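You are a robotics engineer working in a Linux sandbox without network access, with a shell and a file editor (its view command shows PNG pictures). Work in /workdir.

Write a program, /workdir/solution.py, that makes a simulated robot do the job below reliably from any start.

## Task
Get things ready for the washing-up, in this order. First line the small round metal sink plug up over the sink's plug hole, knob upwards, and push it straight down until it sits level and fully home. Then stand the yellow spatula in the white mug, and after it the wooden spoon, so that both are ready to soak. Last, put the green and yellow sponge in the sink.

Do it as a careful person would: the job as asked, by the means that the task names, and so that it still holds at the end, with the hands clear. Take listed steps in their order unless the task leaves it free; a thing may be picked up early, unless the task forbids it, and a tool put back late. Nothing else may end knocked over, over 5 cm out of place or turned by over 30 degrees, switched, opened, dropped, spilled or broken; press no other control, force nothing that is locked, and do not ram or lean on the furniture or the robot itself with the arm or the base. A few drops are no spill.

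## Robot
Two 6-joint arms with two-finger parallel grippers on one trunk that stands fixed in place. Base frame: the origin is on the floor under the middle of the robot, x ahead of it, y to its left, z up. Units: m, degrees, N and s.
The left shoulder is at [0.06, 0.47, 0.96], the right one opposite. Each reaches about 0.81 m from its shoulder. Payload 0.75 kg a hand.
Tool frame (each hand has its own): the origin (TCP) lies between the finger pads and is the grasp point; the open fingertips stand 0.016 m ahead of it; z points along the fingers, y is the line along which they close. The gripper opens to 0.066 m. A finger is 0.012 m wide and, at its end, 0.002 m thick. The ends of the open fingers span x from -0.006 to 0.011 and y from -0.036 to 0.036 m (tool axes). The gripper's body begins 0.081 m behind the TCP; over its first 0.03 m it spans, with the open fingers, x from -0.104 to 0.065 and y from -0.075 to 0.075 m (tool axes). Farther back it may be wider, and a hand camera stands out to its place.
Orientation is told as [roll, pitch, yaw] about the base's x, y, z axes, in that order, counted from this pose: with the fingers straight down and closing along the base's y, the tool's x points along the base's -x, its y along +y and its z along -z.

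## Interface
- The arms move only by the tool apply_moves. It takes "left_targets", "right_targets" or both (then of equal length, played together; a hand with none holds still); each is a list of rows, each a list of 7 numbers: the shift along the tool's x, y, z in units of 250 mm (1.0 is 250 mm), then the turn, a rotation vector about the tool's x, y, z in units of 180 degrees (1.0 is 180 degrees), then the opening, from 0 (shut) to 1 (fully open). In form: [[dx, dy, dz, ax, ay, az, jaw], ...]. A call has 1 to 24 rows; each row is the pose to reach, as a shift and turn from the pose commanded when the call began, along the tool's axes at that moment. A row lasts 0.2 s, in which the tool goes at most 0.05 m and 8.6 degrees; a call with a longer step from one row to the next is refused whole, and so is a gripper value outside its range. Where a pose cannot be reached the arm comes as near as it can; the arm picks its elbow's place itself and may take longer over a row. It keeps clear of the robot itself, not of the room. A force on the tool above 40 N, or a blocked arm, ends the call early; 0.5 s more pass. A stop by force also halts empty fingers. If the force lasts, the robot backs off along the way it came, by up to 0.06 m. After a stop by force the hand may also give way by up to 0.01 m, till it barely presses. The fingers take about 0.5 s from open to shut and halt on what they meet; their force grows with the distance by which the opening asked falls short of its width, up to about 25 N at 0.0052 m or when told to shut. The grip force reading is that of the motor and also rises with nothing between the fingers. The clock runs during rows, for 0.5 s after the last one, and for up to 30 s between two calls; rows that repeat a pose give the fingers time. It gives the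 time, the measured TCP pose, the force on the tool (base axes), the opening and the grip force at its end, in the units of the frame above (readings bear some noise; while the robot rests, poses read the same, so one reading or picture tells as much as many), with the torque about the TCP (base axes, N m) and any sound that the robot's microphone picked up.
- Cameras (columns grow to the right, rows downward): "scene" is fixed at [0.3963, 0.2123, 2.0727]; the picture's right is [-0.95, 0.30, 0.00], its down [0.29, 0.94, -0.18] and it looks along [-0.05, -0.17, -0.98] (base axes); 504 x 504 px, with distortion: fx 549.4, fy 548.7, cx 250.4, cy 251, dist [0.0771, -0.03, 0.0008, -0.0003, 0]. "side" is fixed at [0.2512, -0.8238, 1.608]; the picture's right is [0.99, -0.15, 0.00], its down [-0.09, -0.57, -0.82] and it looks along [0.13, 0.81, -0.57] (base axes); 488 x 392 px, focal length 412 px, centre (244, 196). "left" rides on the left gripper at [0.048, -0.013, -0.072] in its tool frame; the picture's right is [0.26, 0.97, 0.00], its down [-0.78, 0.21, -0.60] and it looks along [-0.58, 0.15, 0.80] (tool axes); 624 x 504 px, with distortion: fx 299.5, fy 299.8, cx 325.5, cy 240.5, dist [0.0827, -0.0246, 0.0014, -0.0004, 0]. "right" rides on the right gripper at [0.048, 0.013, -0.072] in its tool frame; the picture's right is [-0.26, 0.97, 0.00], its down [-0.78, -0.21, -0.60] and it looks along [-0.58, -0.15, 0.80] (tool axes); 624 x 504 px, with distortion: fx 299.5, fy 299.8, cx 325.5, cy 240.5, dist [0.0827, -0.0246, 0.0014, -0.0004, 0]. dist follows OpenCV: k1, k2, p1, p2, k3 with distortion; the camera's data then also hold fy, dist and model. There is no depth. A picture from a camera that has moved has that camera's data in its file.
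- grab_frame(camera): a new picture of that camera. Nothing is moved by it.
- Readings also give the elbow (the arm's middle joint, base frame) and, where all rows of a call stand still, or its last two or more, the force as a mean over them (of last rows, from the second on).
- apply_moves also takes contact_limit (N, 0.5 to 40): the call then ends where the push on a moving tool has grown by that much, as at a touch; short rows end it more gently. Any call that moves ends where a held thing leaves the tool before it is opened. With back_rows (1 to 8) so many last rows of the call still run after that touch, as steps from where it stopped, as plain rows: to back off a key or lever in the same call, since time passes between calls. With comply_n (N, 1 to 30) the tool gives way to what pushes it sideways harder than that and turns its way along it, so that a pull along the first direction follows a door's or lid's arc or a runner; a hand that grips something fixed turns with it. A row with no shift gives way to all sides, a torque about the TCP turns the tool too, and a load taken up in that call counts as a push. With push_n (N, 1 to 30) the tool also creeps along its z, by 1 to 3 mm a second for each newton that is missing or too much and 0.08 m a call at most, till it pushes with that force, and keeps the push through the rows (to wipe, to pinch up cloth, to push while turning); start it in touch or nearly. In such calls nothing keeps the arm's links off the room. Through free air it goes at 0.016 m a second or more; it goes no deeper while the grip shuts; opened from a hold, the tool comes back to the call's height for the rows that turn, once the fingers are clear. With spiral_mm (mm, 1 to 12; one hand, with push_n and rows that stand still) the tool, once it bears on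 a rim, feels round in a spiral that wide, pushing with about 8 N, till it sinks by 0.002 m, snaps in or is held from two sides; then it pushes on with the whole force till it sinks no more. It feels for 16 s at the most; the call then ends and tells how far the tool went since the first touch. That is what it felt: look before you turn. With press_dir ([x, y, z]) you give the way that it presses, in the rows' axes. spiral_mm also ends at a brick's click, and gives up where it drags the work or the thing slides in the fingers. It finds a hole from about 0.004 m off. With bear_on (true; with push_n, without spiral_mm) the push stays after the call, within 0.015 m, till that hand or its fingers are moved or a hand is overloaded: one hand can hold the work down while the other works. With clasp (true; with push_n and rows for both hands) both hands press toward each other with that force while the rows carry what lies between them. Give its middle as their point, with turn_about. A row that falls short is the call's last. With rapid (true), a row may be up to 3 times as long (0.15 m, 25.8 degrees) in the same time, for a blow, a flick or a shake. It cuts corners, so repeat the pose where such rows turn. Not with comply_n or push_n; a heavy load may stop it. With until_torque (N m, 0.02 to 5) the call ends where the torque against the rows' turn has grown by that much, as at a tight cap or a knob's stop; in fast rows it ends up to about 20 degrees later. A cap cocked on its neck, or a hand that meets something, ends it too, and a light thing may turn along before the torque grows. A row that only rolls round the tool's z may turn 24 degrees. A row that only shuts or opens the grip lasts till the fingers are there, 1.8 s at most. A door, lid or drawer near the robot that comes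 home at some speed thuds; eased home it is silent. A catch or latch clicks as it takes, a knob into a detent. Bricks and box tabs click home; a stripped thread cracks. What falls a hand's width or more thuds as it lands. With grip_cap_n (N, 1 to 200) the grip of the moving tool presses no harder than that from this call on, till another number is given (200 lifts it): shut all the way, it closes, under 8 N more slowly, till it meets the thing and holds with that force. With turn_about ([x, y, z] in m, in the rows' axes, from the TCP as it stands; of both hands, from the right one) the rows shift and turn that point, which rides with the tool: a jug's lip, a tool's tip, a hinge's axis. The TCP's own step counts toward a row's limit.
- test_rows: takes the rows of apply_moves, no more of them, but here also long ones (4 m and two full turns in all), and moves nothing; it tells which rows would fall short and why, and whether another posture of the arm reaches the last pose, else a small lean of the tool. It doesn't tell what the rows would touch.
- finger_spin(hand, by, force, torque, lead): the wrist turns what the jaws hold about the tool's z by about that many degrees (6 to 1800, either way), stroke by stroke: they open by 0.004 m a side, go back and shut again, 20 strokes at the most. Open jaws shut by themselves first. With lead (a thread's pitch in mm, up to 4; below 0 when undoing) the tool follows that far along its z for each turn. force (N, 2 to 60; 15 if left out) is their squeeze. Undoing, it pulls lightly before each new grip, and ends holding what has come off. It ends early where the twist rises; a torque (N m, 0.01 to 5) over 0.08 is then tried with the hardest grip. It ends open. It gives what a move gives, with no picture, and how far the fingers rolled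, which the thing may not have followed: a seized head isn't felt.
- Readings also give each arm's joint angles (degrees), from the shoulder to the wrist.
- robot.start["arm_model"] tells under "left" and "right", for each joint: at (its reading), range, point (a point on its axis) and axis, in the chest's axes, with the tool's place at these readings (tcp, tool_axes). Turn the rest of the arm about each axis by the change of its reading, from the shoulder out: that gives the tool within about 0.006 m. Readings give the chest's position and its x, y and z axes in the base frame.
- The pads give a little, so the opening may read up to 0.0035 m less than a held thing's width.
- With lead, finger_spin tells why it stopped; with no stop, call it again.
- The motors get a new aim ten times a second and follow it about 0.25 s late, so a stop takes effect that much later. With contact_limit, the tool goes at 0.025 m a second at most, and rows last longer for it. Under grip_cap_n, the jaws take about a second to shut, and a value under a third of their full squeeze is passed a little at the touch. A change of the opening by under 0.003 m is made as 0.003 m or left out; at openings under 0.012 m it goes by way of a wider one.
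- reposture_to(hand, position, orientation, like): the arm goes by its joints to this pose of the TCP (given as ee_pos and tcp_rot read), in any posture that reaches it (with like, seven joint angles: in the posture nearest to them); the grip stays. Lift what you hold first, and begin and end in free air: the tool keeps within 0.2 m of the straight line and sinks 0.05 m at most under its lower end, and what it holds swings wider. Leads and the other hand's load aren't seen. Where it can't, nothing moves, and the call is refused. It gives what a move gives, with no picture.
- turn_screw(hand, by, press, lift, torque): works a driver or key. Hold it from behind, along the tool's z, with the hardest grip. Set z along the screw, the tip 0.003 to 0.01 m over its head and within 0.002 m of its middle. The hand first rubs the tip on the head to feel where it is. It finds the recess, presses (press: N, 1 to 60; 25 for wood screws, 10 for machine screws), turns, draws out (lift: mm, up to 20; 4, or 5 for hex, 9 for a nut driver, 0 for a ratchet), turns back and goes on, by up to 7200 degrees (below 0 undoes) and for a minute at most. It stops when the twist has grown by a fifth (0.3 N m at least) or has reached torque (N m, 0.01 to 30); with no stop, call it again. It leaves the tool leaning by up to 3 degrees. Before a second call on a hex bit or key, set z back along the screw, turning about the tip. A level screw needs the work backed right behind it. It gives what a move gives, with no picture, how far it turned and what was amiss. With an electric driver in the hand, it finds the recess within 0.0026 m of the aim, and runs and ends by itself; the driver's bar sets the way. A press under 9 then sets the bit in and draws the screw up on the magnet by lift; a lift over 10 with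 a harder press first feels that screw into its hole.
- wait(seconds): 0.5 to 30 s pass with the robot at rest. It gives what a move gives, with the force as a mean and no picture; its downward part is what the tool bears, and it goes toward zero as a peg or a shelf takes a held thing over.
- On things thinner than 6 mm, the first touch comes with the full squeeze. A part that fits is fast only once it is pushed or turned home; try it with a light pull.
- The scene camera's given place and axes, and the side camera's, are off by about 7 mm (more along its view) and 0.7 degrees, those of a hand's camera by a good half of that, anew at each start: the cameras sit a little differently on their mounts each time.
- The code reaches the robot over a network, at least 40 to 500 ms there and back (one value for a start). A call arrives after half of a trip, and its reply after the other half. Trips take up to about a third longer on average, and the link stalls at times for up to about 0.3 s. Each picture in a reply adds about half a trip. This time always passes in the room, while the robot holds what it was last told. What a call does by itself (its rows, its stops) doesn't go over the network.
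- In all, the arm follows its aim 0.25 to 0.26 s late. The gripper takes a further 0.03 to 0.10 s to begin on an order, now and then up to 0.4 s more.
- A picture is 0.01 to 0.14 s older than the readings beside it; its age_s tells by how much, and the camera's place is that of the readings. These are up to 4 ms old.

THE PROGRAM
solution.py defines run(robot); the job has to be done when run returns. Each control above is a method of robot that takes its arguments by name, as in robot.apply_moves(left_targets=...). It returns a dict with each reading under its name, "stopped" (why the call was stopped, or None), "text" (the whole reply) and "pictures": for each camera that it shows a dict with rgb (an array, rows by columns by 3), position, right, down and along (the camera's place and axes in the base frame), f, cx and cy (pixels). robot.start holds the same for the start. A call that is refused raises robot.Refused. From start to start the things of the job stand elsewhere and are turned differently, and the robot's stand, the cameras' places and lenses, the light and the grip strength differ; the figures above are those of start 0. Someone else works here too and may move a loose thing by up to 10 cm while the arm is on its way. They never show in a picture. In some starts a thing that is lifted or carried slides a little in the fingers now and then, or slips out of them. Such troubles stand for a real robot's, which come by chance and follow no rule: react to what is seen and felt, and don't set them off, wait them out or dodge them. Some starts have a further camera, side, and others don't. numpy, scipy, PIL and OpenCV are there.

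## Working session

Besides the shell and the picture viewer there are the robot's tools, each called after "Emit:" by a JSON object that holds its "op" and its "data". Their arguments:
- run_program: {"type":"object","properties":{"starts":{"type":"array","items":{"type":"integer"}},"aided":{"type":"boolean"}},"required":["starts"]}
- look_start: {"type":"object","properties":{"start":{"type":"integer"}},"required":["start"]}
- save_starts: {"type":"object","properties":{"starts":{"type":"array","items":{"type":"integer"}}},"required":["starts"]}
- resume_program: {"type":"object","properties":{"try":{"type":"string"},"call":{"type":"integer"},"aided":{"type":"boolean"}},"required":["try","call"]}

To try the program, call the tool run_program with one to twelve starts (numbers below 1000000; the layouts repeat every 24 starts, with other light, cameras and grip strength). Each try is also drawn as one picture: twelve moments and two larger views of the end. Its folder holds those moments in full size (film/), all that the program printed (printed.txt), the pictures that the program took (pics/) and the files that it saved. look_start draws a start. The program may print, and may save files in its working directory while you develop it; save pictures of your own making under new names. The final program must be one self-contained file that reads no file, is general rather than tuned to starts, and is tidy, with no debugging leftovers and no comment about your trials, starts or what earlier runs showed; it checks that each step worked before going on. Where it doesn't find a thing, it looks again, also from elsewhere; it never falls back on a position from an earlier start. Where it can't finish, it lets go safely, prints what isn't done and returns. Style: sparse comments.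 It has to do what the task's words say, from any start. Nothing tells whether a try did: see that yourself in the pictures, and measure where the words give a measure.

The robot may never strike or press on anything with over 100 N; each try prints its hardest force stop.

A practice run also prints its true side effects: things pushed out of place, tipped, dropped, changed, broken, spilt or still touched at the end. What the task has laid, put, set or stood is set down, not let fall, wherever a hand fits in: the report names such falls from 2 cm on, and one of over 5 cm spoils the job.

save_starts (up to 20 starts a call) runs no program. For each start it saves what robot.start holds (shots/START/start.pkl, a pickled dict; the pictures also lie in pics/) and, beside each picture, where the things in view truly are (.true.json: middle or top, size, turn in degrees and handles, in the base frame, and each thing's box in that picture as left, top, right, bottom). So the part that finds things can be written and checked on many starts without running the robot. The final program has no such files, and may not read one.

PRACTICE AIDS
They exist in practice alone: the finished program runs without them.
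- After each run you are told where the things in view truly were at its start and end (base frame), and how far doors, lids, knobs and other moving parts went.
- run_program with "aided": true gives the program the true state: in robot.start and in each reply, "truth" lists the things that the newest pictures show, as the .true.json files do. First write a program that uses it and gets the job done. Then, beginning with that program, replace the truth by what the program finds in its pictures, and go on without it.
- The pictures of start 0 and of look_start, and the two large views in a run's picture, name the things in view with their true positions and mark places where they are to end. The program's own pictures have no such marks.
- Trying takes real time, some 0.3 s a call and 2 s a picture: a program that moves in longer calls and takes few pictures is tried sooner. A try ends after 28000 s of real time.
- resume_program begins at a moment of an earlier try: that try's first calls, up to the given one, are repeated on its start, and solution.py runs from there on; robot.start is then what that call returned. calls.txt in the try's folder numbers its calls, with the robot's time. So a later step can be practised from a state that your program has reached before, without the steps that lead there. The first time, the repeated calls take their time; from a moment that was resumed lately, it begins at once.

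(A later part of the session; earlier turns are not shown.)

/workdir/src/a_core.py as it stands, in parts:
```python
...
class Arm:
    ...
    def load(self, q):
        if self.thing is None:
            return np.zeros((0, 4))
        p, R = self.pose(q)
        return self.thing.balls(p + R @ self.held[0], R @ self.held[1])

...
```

View /workdir/v/a.png

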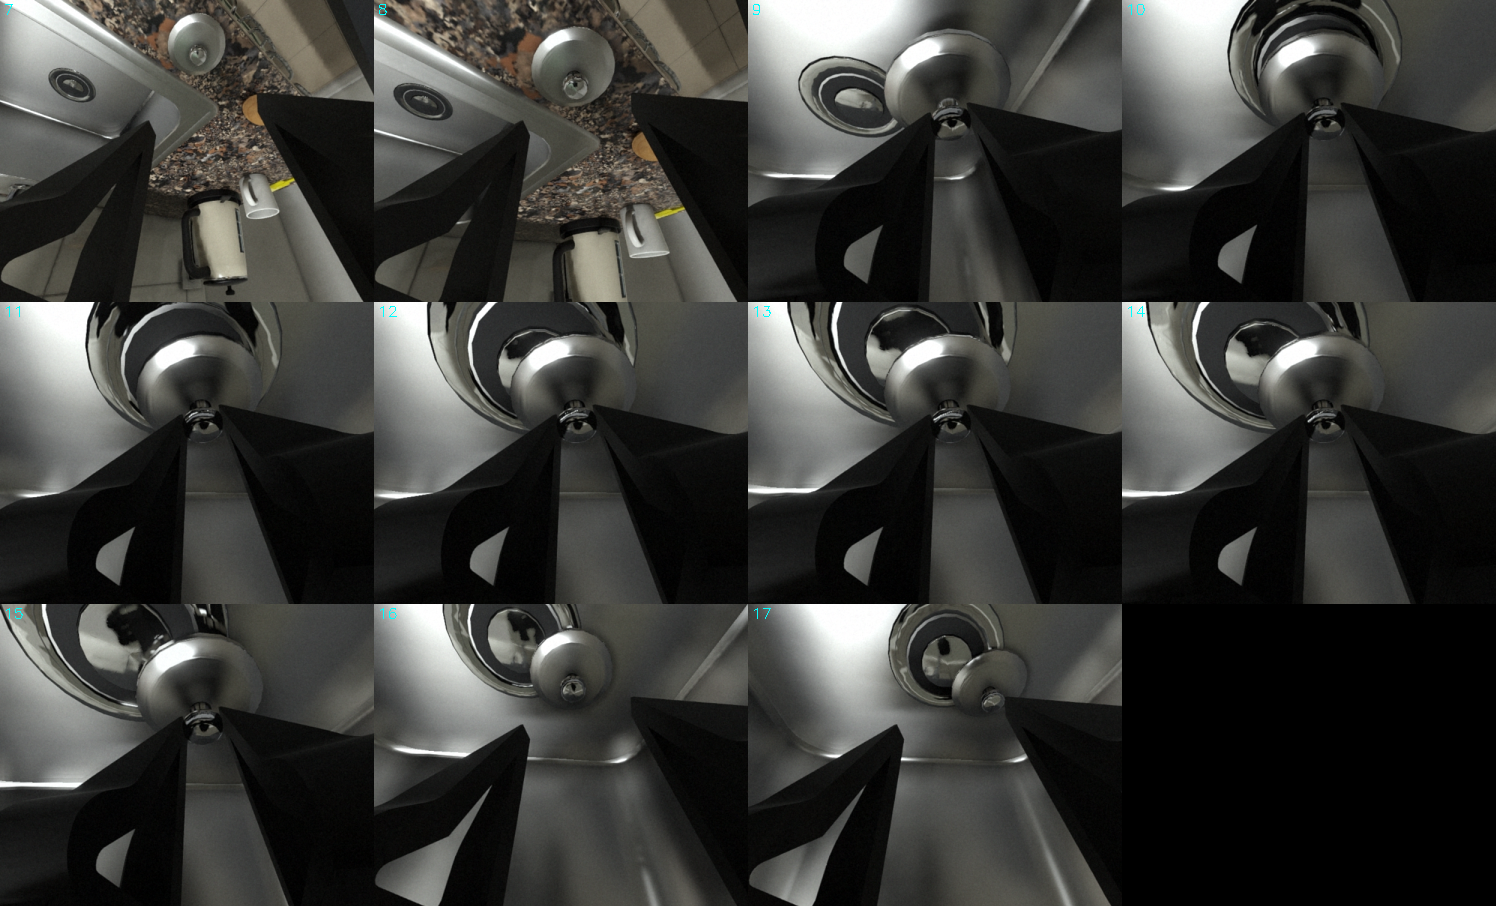

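```bash
cd /workdir; python3 - <<'E'
import pickle,numpy as np
np.set_printoptions(precision=2,suppress=True,linewidth=200,floatmode='fixed')
o=pickle.load(open('runs/012_start2/o.pkl','rb')); A,Q,Qr,P,F,T=[np.array(x) for x in zip(*o)]
for k in range(len(A)):
    d=np.degrees(A[k]-A[0]); j=np.abs(A[k]-A[max(k-1,0)]).argmax()
    print(j,'%5.2f'%d[j],np.degrees(Qr[k]-Qr[0])[:5].round(1),((P[k]-P[0])*1000).round(1),F[k].round().astype(int))
E
```

```text
0  0.00 [0.00 0.00 0.00 0.00 0.00] [0.00 0.00 0.00] [-18  -8   1]
4 -0.50 [ 0.00  0.20 -0.50  0.00  0.00] [ 1.70 -0.10  0.30] [-1  0  2]
4 -1.00 [-0.10  0.40 -0.90  0.00 -0.20] [3.80 1.00 1.10] [-2  0  2]
4 -1.50 [-0.10  0.40 -0.90  0.00 -0.30] [4.20 1.10 1.10] [-10  -4   4]
4 -1.00 [-0.10  0.40 -0.90  0.00 -0.70] [5.10 1.50 1.10] [6 4 4]
4 -0.50 [-0.10  0.50 -0.90  0.20  0.00] [2.80 0.50 0.00] [-12  -5   2]
4  0.00 [-0.10  0.50 -0.30  0.20 -0.20] [ 1.00 -0.20 -3.60] [2 1 1]
4 -0.50 [-0.10  0.50 -0.60  0.20  0.20] [ 0.90 -0.50 -2.40] [-20 -10   1]
4 -1.00 [-0.10  0.50 -0.70  0.40 -0.10] [ 2.00  0.60 -1.80] [-13  -5   2]
4 -0.50 [-0.10  0.50 -0.60  0.40  0.00] [ 1.30  0.20 -2.40] [-18  -7   1]
4  0.00 [-0.10  0.50 -0.60  0.40  0.00] [ 1.20  0.10 -2.60] [-3 -1  0]
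3 -0.50 [-0.10  0.60 -0.60 -0.10  0.00] [ 1.90 -1.50 -2.80] [4 2 1]
3 -1.00 [-0.10  0.60 -0.50 -0.70  0.00] [ 2.10 -3.20 -3.40] [3 1 1]
3 -1.50 [-0.10  0.60 -0.50 -1.20  0.10] [ 2.70 -4.70 -3.50] [-13  -6   1]
3 -1.00 [-0.10  0.60 -0.60 -0.70  0.10] [ 2.10 -3.20 -3.40] [-10  -4   1]
3 -0.50 [-0.10  0.60 -0.60 -0.70  0.10] [ 2.00 -3.30 -3.70] [8 3 3]
3  0.00 [-0.20  0.60 -0.60  0.10  0.20] [ 0.70 -1.20 -4.00] [-11  -6   0]
3 -0.50 [-0.20  0.60 -0.60 -0.50  0.40] [ 1.20 -3.00 -4.10] [-13  -6   0]
3 -1.00 [-0.10  0.70 -0.60 -0.80  0.20] [ 2.00 -3.60 -3.80] [2 2 1]
3 -0.50 [-0.20  0.70 -0.60 -0.30  0.20] [ 1.20 -2.30 -4.00] [-12  -5   0]
3  0.00 [-0.20  0.70 -0.60  0.10  0.30] [ 0.90 -1.80 -4.10] [-7 -3  1]
0 -0.25 [-0.30  0.70 -0.60  0.10  0.30] [ 1.30 -2.80 -4.10] [-3 -2  1]
0 -0.50 [-0.50  0.70 -0.60  0.10  0.30] [ 2.40 -5.30 -4.20] [-10  -4   0]
0 -0.75 [-0.70  0.70 -0.70  0.10  0.30] [ 3.40 -7.10 -4.20] [-2  0  1]
0 -0.50 [-0.70  0.70 -0.70  0.10  0.30] [ 3.30 -7.10 -4.40] [1 1 1]
0 -0.25 [-0.50  0.70 -0.70  0.10  0.30] [ 2.50 -5.00 -4.50] [-8 -4  1]
0  0.00 [-0.30  0.70 -0.70  0.10  0.30] [ 1.50 -3.00 -4.20] [-18  -9  -1]
0 -0.25 [-0.30  0.70 -0.80  0.30  0.40] [ 1.50 -2.60 -4.10] [-15  -6  -2]
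0 -0.50 [-0.60  0.80 -0.80  0.30  0.40] [ 2.70 -5.00 -4.00] [-2 -1  0]
0 -0.25 [-0.60  0.80 -0.80  0.30  0.40] [ 2.50 -4.70 -4.10] [9 4 2]
0  0.00 [-0.40  0.80 -0.80  0.40  0.40] [ 1.90 -3.20 -4.30] [-2 -2  1]
2 -0.50 [-0.30  0.80 -1.20  0.20  0.30] [ 3.70 -2.00 -1.90] [5 1 1]
2 -1.00 [-0.30  0.80 -2.30  0.20  1.10] [ 6.40 -0.20  4.50] [-21 -10   0]
2 -1.50 [-0.20  0.80 -2.50  0.00  0.40] [8.90 0.90 6.10] [7 3 2]
2 -2.00 [-0.20  0.80 -3.40  0.00  1.10] [10.30  1.70 10.60] [-16  -8   2]
2 -1.50 [-0.20  0.80 -2.40  0.00  0.20] [8.70 1.20 4.90] [10  4  1]
2 -1.00 [-0.20  0.80 -2.20 -0.10  0.40] [7.60 0.30 3.50] [8 4 2]
2 -0.50 [-0.20  0.90 -1.80  0.20  0.40] [5.20 0.20 0.70] [3 1 1]
2  0.00 [-0.20  0.90 -1.00  0.20  0.20] [ 2.50 -1.20 -4.00] [-7 -4  0]
2 -0.50 [-0.20  0.90 -1.90  0.20  0.90] [ 4.10 -0.30  0.50] [-21 -10   0]
2 -1.00 [-0.20  0.90 -2.40  0.20  1.20] [5.40 0.50 3.30] [-18  -8   1]
2 -1.50 [-0.20  0.90 -2.50  0.10  0.80] [6.80 1.10 4.20] [-11  -5   0]
2 -1.00 [-0.20  0.90 -2.20  0.10  0.40] [6.80 0.80 2.70] [10  4  2]
2 -0.50 [-0.20  0.90 -1.20  0.00  0.00] [ 3.70 -0.80 -3.40] [1 0 0]
2  0.00 [-0.20  1.00 -1.20  0.00  0.40] [ 2.40 -1.50 -4.00] [-1 -1  2]
1 -0.50 [-0.20  1.00 -1.30  0.10  0.60] [ 2.20 -1.10 -3.50] [14  6 -1]
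1 -1.00 [-0.20  0.90 -1.30  0.00  0.80] [ 1.80 -1.50 -3.20] [-5 -3 -3]
1 -1.50 [-0.20  0.90 -1.30  0.10  0.60] [ 2.30 -1.00 -3.10] [22 10 -3]
1 -2.00 [-0.20  0.90 -1.50  0.10  0.60] [ 3.20 -0.70 -1.50] [25 12 -5]
1 -2.50 [-0.20  0.40 -1.10  0.10  0.40] [ 3.40 -0.40  1.90] [26 13 -5]
1 -3.00 [-0.20  0.10 -1.20  0.10  0.80] [ 2.80 -0.80  4.70] [ 3  2 -8]
1 -3.50 [-0.20 -0.50 -1.30  0.10  0.80] [ 4.90 -0.20 12.40] [-2 -1 -7]
1 -3.00 [-0.20 -0.60 -1.30  0.20  0.60] [ 5.80  0.90 13.20] [ 6  3 -5]
1 -2.50 [-0.20 -0.60 -1.30  0.10  0.60] [ 5.80  0.50 13.40] [-5 -2 -4]
1 -2.00 [-0.20 -0.60 -1.20  0.30  0.40] [ 5.70  1.10 12.80] [ 3  2 -2]
1 -1.50 [-0.20 -0.60 -1.30  0.30  0.80] [ 4.80  0.80 13.40] [-21  -9   0]
1 -1.00 [-0.20 -0.60 -1.40  0.30  0.60] [ 5.60  0.90 13.40] [-3 -2  4]
1 -0.50 [-0.20 -0.10 -1.10  0.20  0.60] [ 3.90 -0.10  6.70] [-16  -8   2]
1  0.00 [-0.20  0.20 -0.90  0.00  0.30] [ 3.50 -1.00  3.10] [-5 -3  4]
1 -0.50 [-0.20  0.20 -1.20  0.00  0.50] [ 4.10 -0.70  4.40] [8 3 3]
1 -1.00 [-0.20  0.20 -1.20  0.00  0.60] [ 3.60 -0.90  4.10] [3 1 0]
1 -1.50 [-0.20  0.20 -1.20  0.20  0.90] [ 2.50 -0.50  4.00] [-11  -5  -3]
1 -2.00 [-0.20  0.20 -1.60  0.20  1.00] [3.90 0.00 6.10] [15  7 -2]
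1 -1.50 [-0.20  0.20 -1.10  0.20  0.20] [4.20 0.00 4.00] [16  8  0]
1 -1.00 [-0.20  0.20 -1.10  0.20  0.60] [ 3.10 -0.40  4.00] [-1  0  0]
1 -0.50 [-0.20  0.20 -1.10  0.20  0.50] [ 3.50 -0.20  4.10] [-13  -7   1]
1  0.00 [-0.20  0.50 -1.10 -0.10  0.50] [ 2.80 -1.30  0.10] [-22 -11   2]
1 -3.00 [-0.20  0.10 -1.60  0.00  0.70] [ 5.70 -0.10  8.30] [26 12 -5]
1  0.00 [-0.20  0.20 -1.10  0.30  0.50] [ 3.30 -0.30  3.50] [5 3 4]
1 -3.00 [-0.20  0.10 -1.10  0.20  0.60] [ 3.40 -0.70  4.60] [12  6 -6]
1  0.00 [-0.20  0.60 -1.10  0.00  0.50] [ 2.70 -1.20 -0.10] [-19  -9   3]
1 -3.00 [-0.20  0.10 -1.40  0.30  0.60] [4.50 0.40 6.90] [ 2  1 -7]
1  0.00 [-0.20  0.30 -1.40  0.10  0.60] [ 4.10 -0.10  4.30] [4 2 3]
```

```bash
cd /workdir && ls && ls runs && wc -l src/*.py && cat mk.sh && cat src/a_core.py
```

```text
__pycache__
lay.pkl
lay.py
m1.py
mk.sh
mont.py
mounts.pkl
o1
o2
off.py
pics
runs
shots
solution.py
src
src_bak1
start0
summ.py
t1.py
t10.py
t11.py
t12.py
t13.py
t14.py
t15.py
t16.py
t17.py
t18.py
t19.py
t2.py
t3.py
t4.py
t5.py
t6.py
t7.py
t8.py
t9.py
u1.py
u2.py
u3.py
u4.py
v
vw.py
vw2.py
003_start0
004_start1
004_start2
004_start3
004_start4
005_start8
006_start0
007_start3
008_start3
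009_start3
010_start2
011_start2
012_start2
  538 src/a_core.py
  281 src/b_see.py
   37 src/base0.py
   60 src/bk.py
   59 src/c_room.py
  217 src/d_job.py
   63 src/dev.py
  355 src/e_steps.py
   19 src/exp1.py
   34 src/exp2.py
   26 src/exp3.py
   29 src/exp4.py
   41 src/exp5.py
   17 src/exp6.py
   13 src/exp7.py
   32 src/exp8.py
   19 src/exp9.py
   23 src/kin0.py
   68 src/vis0.py
 1931 total
#!/bin/bash
cat src/a_core.py src/b_see.py src/c_room.py src/d_job.py src/e_steps.py "$@" > solution.py; python3 -m py_compile solution.py
"""Plug the sink, stand the spatula and the spoon in the mug, put the sponge in the sink.

All places are kept in the frame of the scene camera's picture of the worktop. The hand cameras
are tied to it by the grain of the stone, and to the fingers by their outline.
"""
from itertools import product

import cv2
import numpy as np
from scipy.linalg import block_diag
from scipy.optimize import least_squares
from scipy.spatial.transform import Rotation

TOP = 0.910
FLOOR = 0.740
BOTTOM, RIM = TOP + 0.008, TOP + 0.095
UP = np.array([0.0, 0.0, 1.0])
rad = np.radians
norm = np.linalg.norm


class Trouble(Exception):
    pass


# ---------------------------------------------------------------- geometry

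def turn(v):
    return cv2.Rodrigues(np.asarray(v, float))[0]


def turn_of(R):
    return Rotation.from_matrix(R).as_rotvec()


def rz(a):
    c, s = np.cos(a), np.sin(a)
    return np.array([[c, -s, 0], [s, c, 0], [0, 0, 1]])


def ry(a):
    c, s = np.cos(a), np.sin(a)
    return np.array([[c, 0, s], [0, 1, 0], [-s, 0, c]])


def aim(yaw, tilt=0.0):
    """Tool axes with the fingers tilted from straight down toward the heading yaw."""
    return rz(yaw) @ ry(np.pi - tilt)


def heading(a):
    return np.array([np.cos(a), np.sin(a), 0.0])


def bearing(v):
    return np.arctan2(v[1], v[0])


def wrap(a):
    return (a + np.pi) % (2 * np.pi) - np.pi


def unit(v):
    return v / (norm(v, axis=-1, keepdims=True) + 1e-12)


def cross(a, b):
    return a[..., [1, 2, 0]] * b[..., [2, 0, 1]] - a[..., [2, 0, 1]] * b[..., [1, 2, 0]]


def at(p, z):
    return np.array([p[0], p[1], z])


def sample(img, uv):
    uv = np.asarray(uv, np.float32)
    flat = uv.reshape(-1, 2)
    rows = np.pad(flat, ((0, -len(flat) % 512), (0, 0))).reshape(-1, 512, 2)
    out = cv2.remap(img, rows, None, cv2.INTER_LINEAR, borderMode=cv2.BORDER_REPLICATE)
    return out.reshape((-1,) + img.shape[2:])[:len(flat)].reshape(uv.shape[:-1] + img.shape[2:])


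def blur(img, sigma):
    return cv2.GaussianBlur(img.astype(np.float32), (0, 0), sigma)


# ---------------------------------------------------------------- cameras

class View:
    def __init__(self, pic):
        self.rgb = np.ascontiguousarray(pic["rgb"][..., :3])
        self.h, self.w = self.rgb.shape[:2]
        self.p = np.array(pic["position"], float)
        u, _, v = np.linalg.svd(np.array([pic["right"], pic["down"], pic["along"]], float).T)
        self.R = u @ v
        self.K = np.array([[pic["f"], 0, pic["cx"]], [0, pic.get("fy", pic["f"]), pic["cy"]], [0, 0, 1.0]])
        self.dist = np.array(pic.get("dist", np.zeros(5)), float)
        self.free = np.ones((self.h, self.w), np.float32)
        self.grey = blur(self.rgb.mean(2), 0.7)

    def project(self, P):
        Q = (np.asarray(P, float) - self.p) @ self.R
        z = np.maximum(Q[..., 2], 1e-4)
        x, y = Q[..., 0] / z, Q[..., 1] / z
        r2 = x * x + y * y
        shrink = np.sqrt(np.minimum(1, 2.6 / (r2 + 1e-12)))
        x, y, r2 = x * shrink, y * shrink, np.minimum(r2, 2.6)
        k1, k2, p1, p2, k3 = self.dist
        g = 1 + r2 * (k1 + r2 * (k2 + r2 * k3))
        u = self.K[0, 0] * (x * g + 2 * p1 * x * y + p2 * (r2 + 2 * x * x)) + self.K[0, 2]
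        v = self.K[1, 1] * (y * g + p1 * (r2 + 2 * y * y) + 2 * p2 * x * y) + self.K[1, 2]
        return np.stack([u, v], -1)

    def rays(self, uv):
        uv = np.asarray(uv, float).reshape(-1, 1, 2)
        n = cv2.undistortPointsIter(uv, self.K, self.dist, None, None, (3, 20, 1e-6)).reshape(-1, 2)
        return np.c_[n, np.ones(len(n))] @ self.R.T

    def sees(self, uv, margin=1):
        inside = ((uv[..., 0] >= margin) & (uv[..., 0] <= self.w - 1 - margin)
                  & (uv[..., 1] >= margin) & (uv[..., 1] <= self.h - 1 - margin))
        return inside & (sample(self.free, uv) > 0.9)

    def hide(self, P):
        cv2.fillConvexPoly(self.free, cv2.convexHull(np.round(self.project(P)).astype(np.int32)), 0)

    def plan(self, grid, z, img=None):
        """The picture as seen from above on the level z, and where it is valid."""
        uv = self.project(grid.points(z)).astype(np.float32)
        size = uv.shape[1::-1]
        fine = cv2.resize(uv, (size[0] * 3, size[1] * 3))
        out = cv2.remap(self.rgb if img is None else img, fine, None, cv2.INTER_LINEAR,
                        borderMode=cv2.BORDER_REPLICATE)
        return cv2.resize(out, size, interpolation=cv2.INTER_AREA), self.sees(uv)


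class Grid:
    def __init__(self, low, high, step):
        self.low, self.step = np.array(low[:2], float), step
        self.shape = tuple(int(n) for n in np.ceil((np.array(high[:2]) - self.low) / step))

    def points(self, z):
        i, j = np.indices(self.shape)
        return np.stack([self.low[0] + i * self.step, self.low[1] + j * self.step, np.full(self.shape, z)], -1)

    def place(self, ij):
        return self.low + np.asarray(ij) * self.step


def edge_points(img, uv, normal, reach, least, sign=1):
    """The strongest step of img along each normal; sign 0 takes steps of either sense."""
    s = np.arange(-reach - 1.5, reach + 1.6, 0.5)
    across, along = uv[:, None] + normal[:, None] * s[None, :, None], normal[:, None, ::-1] * [1, -1]
    line = sum(sample(img, across + t * along) for t in (-2, 0, 2)) / 3
    d = line[:, 2:] - line[:, :-2]
    sign = np.reshape(sign, (-1, 1))
    d = np.where(sign == 0, np.abs(d), d * sign)
    s = s[1:-1]
    k = (d * (1 - 0.3 * (s / (reach + 1)) ** 2))[:, 2:-2].argmax(1) + 2
    i = np.arange(len(k))
    w = np.maximum(np.stack([d[i, k + j] for j in range(-2, 3)], 1), 0) ** 2
    off = s[k] + (w * np.arange(-2, 3) * 0.5).sum(1) / (w.sum(1) + 1e-9)
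    return uv + normal * off[:, None], d[i, k] > least


def normals(view, P, T):
    uv = view.project(P)
    t = unit(view.project(P + 1e-4 * T) - uv)
    return uv, np.stack([-t[..., 1], t[..., 0]], -1)


def grain(img):
    g = np.log(img.astype(np.float32) + 12)
    return blur(g, 0.7) - blur(g, 3.5)


def speckle(plan):
    """How grainy a plan view is, in the direction in which it is least so."""
    g = np.log(plan.astype(np.float32).mean(2) + 12)
    return np.sqrt(np.maximum(cv2.cornerMinEigenVal(g, 5, ksize=3), 0))


def grain_matches(view, scene, grid, reach):
    """Pairs of worktop points: where the hand camera puts a patch, and where the scene camera does."""
    ref = grain(scene.plan(grid, TOP)[0])
    img, ok = view.plan(grid, TOP)
    h = 7
    ok &= norm(grid.points(TOP) - view.p, axis=-1) < 3.2 * (view.p[2] - TOP)
    ok = cv2.erode(ok.astype(np.uint8), np.ones((2 * h + 1, 2 * h + 1), np.uint8)) > 0
    ok &= cv2.blur((speckle(img) > 0.06).astype(np.float32), (2 * h + 3, 2 * h + 3)) > 0.93
    img = grain(img)
    m = h + reach
    ok[:m], ok[-m - 1:], ok[:, :m], ok[:, -m - 1:] = False, False, False, False
    stride = int(np.clip(np.sqrt(ok.sum() / 260), 4, 12))
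    pairs = []
    for i, j in np.argwhere(ok[::stride, ::stride]) * stride:
        c = cv2.matchTemplate(ref[i - m:i + m + 1, j - m:j + m + 1], img[i - h:i + h + 1, j - h:j + h + 1],
                              cv2.TM_CCOEFF_NORMED)
        _, best, _, (b, a) = cv2.minMaxLoc(c)
        if best < 0.5 or min(a, b) < 1 or max(a, b) >= 2 * reach:
            continue
        da = 0.5 * (c[a - 1, b] - c[a + 1, b]) / min(c[a - 1, b] + c[a + 1, b] - 2 * best, -1e-6)
        db = 0.5 * (c[a, b - 1] - c[a, b + 1]) / min(c[a, b - 1] + c[a, b + 1] - 2 * best, -1e-6)
        pairs.append([grid.place((i, j)), grid.place((i + a + da - reach, j + b + db - reach))])
    return np.array(pairs).reshape(-1, 2, 2), stride


def register(view, scene, tcp, cov):
    """Shift and turn (about tcp) that put the view in the scene's frame, and what is known of it."""
    p0, R0 = view.p, view.R
    middle = p0 + 0.1 * R0[:, 2]
    grid = Grid(middle - 0.27, middle + 0.27, 0.002)
    prior = np.linalg.cholesky(np.linalg.inv(cov)).T
    x = np.zeros(6)
    wide = 26 if np.sqrt(cov.diagonal()[:2].max()) > 0.006 else 10
    for reach, tol in ((wide, 3.5), (5, 2.0), (3, 1.3)):
        pairs, stride = grain_matches(view, scene, grid, reach)
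        keep = None
        if len(pairs) >= 14:
            keep = cv2.estimateAffine2D(pairs[:, 0] * 1000, pairs[:, 1] * 1000, ransacReprojThreshold=tol)[1]
        if keep is None or keep.sum() < max(14, 0.12 * len(pairs)):
            view.p, view.R = p0, R0
            return None
        pairs = pairs[keep.ravel() > 0]
        rays = (np.c_[pairs[:, 0], np.full(len(pairs), TOP)] - view.p) @ view.R @ R0.T
        sigma = 0.0004 * max(1.0, 12 / stride)

        def misfit(x):
            E = turn(x[3:])
            p, d = tcp + x[:3] + E @ (p0 - tcp), rays @ E.T
            e = (p + d * ((TOP - p[2]) / d[:, 2:]))[:, :2] - pairs[:, 1]
            return np.r_[e.ravel() / sigma, prior @ x]

        fit = least_squares(misfit, x, loss="soft_l1", x_scale=0.001)
        x = fit.x
        view.p, view.R = tcp + x[:3] + turn(x[3:]) @ (p0 - tcp), turn(x[3:]) @ R0
    if norm(prior @ x) > 9 or np.median(np.abs(fit.fun[:-6])) * sigma > 0.0006:
        view.p, view.R = p0, R0
        return None
    J = fit.jac[:-6]
    info = J.T @ J + np.diag([1 / 0.05 ** 2] * 3 + [1 / 0.2 ** 2] * 3)
    return x + np.linalg.solve(info, prior.T @ prior @ x), np.linalg.inv(info)


# Outline of an open finger in the tool's axes: back edge, end, front edge.
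FINGER = np.array([[[0.0155, 0.0508, -0.020], [0.0083, 0.0350, 0.016]],
                   [[0.0083, 0.0331, 0.016], [-0.0015, 0.0330, 0.016]],
                   [[-0.0015, 0.0330, 0.016], [-0.0255, 0.0397, -0.050]]])


def fit_mount(view):
    """Corrects a view that is given in the tool's axes by the outline of the open fingers."""
    P, T = [], []
    for side in (1, -1):
        for (a, b), t in zip(FINGER * [1, side, 1], (np.linspace(0.1, 0.9, 14), np.linspace(0.3, 0.8, 5),
                                                     np.linspace(0.1, 0.9, 14))):
            P += list(a + (b - a) * t[:, None])
            T += [unit(b - a) * side] * len(t)
    P, T = np.array(P), np.array(T)
    p0, R0 = view.p, view.R
    n = normals(view, P, T)[1]
    dark = blur(view.grey < 50, 3)
    span = np.arange(-13.5, 13.6, 1.5) / 1000
    shifts = np.stack(np.meshgrid(span, span, span), -1).reshape(-1, 3)
    uv = view.project(P - shifts[:, None])
    x = np.r_[shifts[(sample(dark, uv - 5 * n) - sample(dark, uv + 5 * n)).mean(1).argmax()], 0, 0, 0]

    def outline(x):
        view.p, view.R = p0 + x[:3], turn(x[3:]) @ R0
        return normals(view, P, T)

    for reach in (12, 6, 3):
        uv, n = outline(x)
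        e, ok = edge_points(view.grey, uv, n, reach, 5)
        ok &= view.sees(uv, reach) & (sample(view.grey, e - 4 * n) < 65)

        def misfit(x):
            uv, n = outline(x)
            return np.r_[((e - uv) * n).sum(1)[ok] / 0.3, x[:3] / 0.004, x[3:] / 0.005]

        fit = least_squares(misfit, x, loss="cauchy", f_scale=reach / 2, x_scale=0.001)
        x = fit.x
    outline(x)
    return (np.abs(fit.fun[:-6]) < 2.5).sum() >= 0.65 * len(P)


def finger_mask(view, width):
    """1 where the fingers don't hide the room; the view is given in the tool's axes."""
    free = np.ones((view.h, view.w), np.float32)
    shape = np.array([[0.0083, 0.033, 0.016], [0.0083, 0.035, 0.016], [-0.0015, 0.033, 0.016],
                      [0.0155, 0.051, -0.020], [0.024, 0.068, -0.045], [0.022, 0.036, -0.05],
                      [-0.0255, 0.0397, -0.05], [-0.036, 0.042, -0.08], [-0.03, 0.07, -0.08]])
    shape[:, 1] += (width - 0.066) / 2
    for side in (1, -1):
        S = shape * [1, side, 1]
        for a in S:
            for b in S:
                t = np.linspace(0, 1, 6)[:, None]
                uv = view.project(np.r_[a + (b - a) * t, [S.mean(0)]])
                cv2.fillConvexPoly(free, cv2.convexHull(np.round(uv).astype(np.int32)), 0)
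    return cv2.erode(free, np.ones((7, 7), np.uint8))


# ---------------------------------------------------------------- arms

OPEN = 0.066
UPPER, FORE, HAND, BEND = 0.3059, 0.300, 0.200, rad(11.3)
LOW = rad([-170, -100, 35, -168, 12, -171])
HIGH = rad([170, 67, 165, 168, 121, 171])
SMOOTH = np.array([0.001] * 3 + [0.005] * 3) ** 2


def softness(q):
    """How far each joint's aim stands from the joint under its weight, and by friction to either side."""
    a, b, c = np.sin([q[1] + BEND, q[1] + q[2], q[1] + q[2] + q[4]])
    return (rad([0, -0.83 * a - 0.89 * b - 0.27 * c, -0.06 * a - 0.25 * b - 0.07 * c, 0, 0, 0]),
            rad([0.17, 0.67 + 0.5 * abs(a), 0.42, 0.23, 0.12, 0.15]))


class Arm:
    """One arm. Joint angles are those read, mirrored on the left; poses are true ones."""

    def __init__(self, robot, hand, shared):
        self.robot, self.hand, self.shared = robot, hand, shared
        self.side = 1 if hand == "left" else -1
        self.sign = np.array([-1, 1, 1, -1, 1, -1.0]) if hand == "left" else np.ones(6)
        self.shoulder = np.array(robot.start["arm_model"][hand]["point"][1]) + robot.start["chest position"]
        self.lead = np.zeros(6)
        self.jaw = 1.0
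        self.thing = self.held = self.taken = None
        self.tone = None
        self.mount = None
        self.mounted = False
        self.fixes = []

    def read(self, name):
        return self.shared["reading"][f"{self.hand}_{name}"]

    def holds(self):
        if self.read("width") < 0.004 or self.jaw > 0:
            self.thing = None
        return self.thing is not None

    def load(self, q):
        if self.thing is None:
            return np.zeros((0, 4))
        p, R = self.pose(q)
        return self.thing.balls(p + R @ self.held[0], R @ self.held[1])

    @property
    def q(self):
        q = rad(np.delete(self.read("joint angles"), 2)) * self.sign
        p, _, axes, points = self.chain(q)
        J = cross(axes, p - points).T
        return q + J.T @ np.linalg.solve(J @ J.T + 0.01 * np.eye(3), self.read("ee_pos") - p)

    def chain(self, q):
        A = rz(q[0])
        elbow = self.shoulder + A @ ry(q[1] + BEND)[:, 2] * UPPER
        B = A @ ry(q[1] + q[2])
        wrist = elbow + B[:, 2] * FORE
        C = B @ rz(q[3])
        R = C @ ry(q[4]) @ rz(q[5])
        axes = np.array([UP, A[:, 1], A[:, 1], B[:, 2], C[:, 1], R[:, 2]])
        return wrist + R[:, 2] * HAND, R, axes, np.array([self.shoulder, self.shoulder, elbow, wrist, wrist, wrist])

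    def inverse(self, p, R):
        w = p - HAND * R[:, 2] - self.shoulder
        e = np.arccos(np.clip((w @ w - UPPER ** 2 - FORE ** 2) / (2 * UPPER * FORE), -1, 1))
        a = np.arctan2(norm(w[:2]), w[2]) - np.arctan2(FORE * np.sin(e), UPPER + FORE * np.cos(e))
        M = (rz(bearing(w)) @ ry(a + e)).T @ R
        return np.array([bearing(w), a - BEND, e + BEND, np.arctan2(M[1, 2], M[0, 2]),
                         np.arccos(np.clip(M[2, 2], -1, 1)), np.arctan2(M[2, 1], -M[2, 0])])

    # The error of the read pose: offsets of the joints and of the scene's frame, and a smooth rest.
    def causes(self, q):
        p, _, axes, points = self.chain(q)
        A = np.zeros((6, 14))
        A[:3, :6], A[3:, :6] = cross(axes, p - points).T, axes.T
        A[:3, 6:9] = np.eye(3)
        x, y, z = p - [0.4, 0, TOP]
        A[:, 9] = -y, x, 0, 0, 0, 1
        A[:3, 10] = x, y, z
        A[:2, 11], A[:2, 12] = (x, -y), (y, x)
        A[:, 13] = A[:, 1] * norm((p - self.shoulder)[:2])
        return A * np.r_[rad([1.1, 0.7, 0.7, 2.5, 2.2, 2.2]), 0.014, 0.014, 0.003, 0.012, 0.01, 0.003, 0.003, 0.01]

    @staticmethod
    def nearness(qa, qb):
        return np.exp(-0.5 * np.sum(((qa - qb) / [0.7, 0.7, 0.7, 0.7, 0.7, 1.5]) ** 2, axis=-1))

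    def kinship(self, qa, qb):
        return self.causes(qa) @ self.causes(qb).T + self.nearness(qa, qb) * np.diag(SMOOTH)

    def learn(self, q, error, cov):
        self.fixes = self.fixes[-24:] + [(q, error, cov + np.diag([0.0005 ** 2] * 3 + [0.002 ** 2] * 3))]
        self.postures = np.array([fix[0] for fix in self.fixes])
        A = np.vstack([self.causes(q) for q in self.postures])
        near = self.nearness(self.postures[:, None], self.postures)
        self.gain = np.linalg.inv(A @ A.T + np.kron(near, np.diag(SMOOTH)) + block_diag(*[f[2] for f in self.fixes]))
        weights = self.gain @ np.concatenate([fix[1] for fix in self.fixes])
        self.offsets, self.rests = A.T @ weights, weights.reshape(-1, 6) * SMOOTH

    def error(self, q):
        if not self.fixes:
            return np.zeros(6)
        return self.causes(q) @ self.offsets + self.nearness(self.postures, q) @ self.rests

    def doubt(self, q):
        cov = self.kinship(q, q) + np.diag([0.001 ** 2] * 3 + [0.004 ** 2] * 3)
        if self.fixes:
            k = np.hstack([self.kinship(q, other) for other in self.postures])
            cov -= k @ self.gain @ k.T
        return cov

    def pose(self, q=None):
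        q = self.q if q is None else q
        p, R = self.chain(q)[:2]
        e = self.error(q)
        return p + e[:3], turn(e[3:]) @ R

    def solve(self, p, R):
        q = self.inverse(p, R)
        for _ in range(2):
            e = self.error(q)
            q = self.inverse(p - e[:3], turn(-e[3:]) @ R)
        return q

    @staticmethod
    def spare(q):
        return min((q - LOW).min(), (HIGH - q).min())

    def call(self, name, **args):
        reply = getattr(self.robot, name)(**args)
        if "left_ee_pos" in reply:
            self.shared["reading"] = reply
        return reply

    def follow(self, path, pace=1.0):
        """Runs through joint angles, leading each joint by its friction; gives the reason of a stop."""
        path = np.array([self.q] + list(path))
        leads, mark, way = [self.lead], path[0].copy(), np.zeros(6)
        for q in path[1:]:
            moved = np.abs(q - mark) > rad(0.05)
            way = np.where(moved, np.sign(q - mark), way)
            leads.append(np.where(way == 0, leads[-1], way * softness(q)[1]))
            mark = np.where(moved, q, mark)
        aims = path + np.array(leads) + [softness(q)[0] for q in path]
        aimed = aims[0]
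        poses = [self.chain(q)[:2] for q in aims]
        cost = np.cumsum([0] + [max(norm(b[0] - a[0]) / 0.04, norm(turn_of(a[1].T @ b[1])) / rad(7),
                                    np.abs(qb - qa).max() / rad(10), 1e-6)
                                for a, b, qa, qb in zip(poses, poses[1:], aims, aims[1:])]) / pace
        ease = np.array([0.0, 0.1, 0.4, 1.0])
        marks = np.r_[np.linspace(0, max(cost[-1] - 1, 0), int(np.ceil(max(cost[-1] - 1, 0))) + 1)[1:],
                      cost[-1] - min(cost[-1], 1) * ease[2::-1]]
        aims = np.stack([np.interp(marks, cost, column) for column in aims.T], 1)
        for part in np.array_split(aims, int(np.ceil(len(aims) / 24))):
            p0, R0 = self.chain(aimed)[:2]
            rows = [[*map(float, R0.T @ (p - p0) / 0.25), *map(float, turn_of(R0.T @ R) / np.pi), self.jaw]
                    for p, R in (self.chain(q)[:2] for q in part)]
            stop = self.call("apply_moves", **{self.hand + "_targets": rows})["stopped"]
            if stop:
                self.lead = np.zeros(6)
                return stop
            aimed = part[-1]
        q = self.q
        sag, stick = softness(q)
        slid = (q - path[0]) * way > rad(0.08)
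        self.lead = np.where(slid, way * stick, np.clip(aimed - q - sag, -stick, stick))
        return None

    def line(self, p, R, start=None):
        p0, R0 = start or self.pose()
        w = turn_of(R @ R0.T)
        n = int(max(1, norm(p - p0) / 0.015, norm(w) / rad(5)))
        return [self.solve(p0 + (p - p0) * t, turn(w * t) @ R0) for t in np.arange(1, n + 1) / n]

    def arc(self, q, start=None):
        q0 = self.q if start is None else start
        n = int(max(1, np.abs(q - q0).max() / rad(4)))
        return [q0 + (q - q0) * t for t in np.arange(1, n + 1) / n]

    def settle(self, p, R, tol):
        for _ in range(6):
            p1, R1 = self.pose()
            twisted = norm(turn_of(R1 @ R.T)) > rad(1.5)
            if norm(p1 - p) < tol and not twisted:
                break
            stop = self.follow([self.solve(p, R if twisted else R1)])
            if stop:
                return stop
        return None

    def go(self, p, R, pace=1.0, tol=None):
        return self.follow(self.line(p, R), pace) or (tol and self.settle(p, R, tol))

    def shift(self, step, pace=1.0):
        p, R = self.pose()
        return self.go(p + step, R, pace)

    def nudge(self, step, shares):
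        """Moves the aim alone, to press on something or to ease off."""
        row = self.pose()[1].T @ step / 0.25
        rows = [[*map(float, row * share), 0, 0, 0, self.jaw] for share in shares]
        return self.call("apply_moves", **{self.hand + "_targets": rows})["stopped"]

    def grip(self, width):
        self.jaw = float(np.clip(width / OPEN, 0, 1))
        self.nudge(np.zeros(3), (1, 1))
        self.holds()
        return self.read("width")

    def look(self, fix=True):
        """A picture of the hand's camera, placed in the scene's frame."""
        self.call("wait", seconds=0.5)
        view = View(self.robot.grab_frame(camera=self.hand)["pictures"][self.hand])
        q = self.q
        if not self.mounted:
            p, R = self.chain(q)[:2]
            view.p, view.R = R.T @ (view.p - p), R.T @ view.R
            self.mount = view.p, view.R
            if self.read("width") > 0.0645 and fit_mount(view):
                self.mount, self.mounted = (view.p, view.R), True
        view.p, view.R = self.mount
        view.free = finger_mask(view, self.read("width"))
        p, R = self.pose(q)
        view.p, view.R, view.fixed = p + R @ self.mount[0], R @ self.mount[1], False
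        if fix and self.mounted:
            found = register(view, self.shared["scene"], p, self.doubt(q))
            if found:
                x, cov = found
                p0, R0 = self.chain(q)[:2]
                self.learn(q, np.r_[p + x[:3] - p0, turn_of(turn(x[3:]) @ R @ R0.T)], cov)
                view.fixed = True
        view.tool_R = view.R @ self.mount[1].T
        view.tool_p = view.p - view.tool_R @ self.mount[0]
        return view
```

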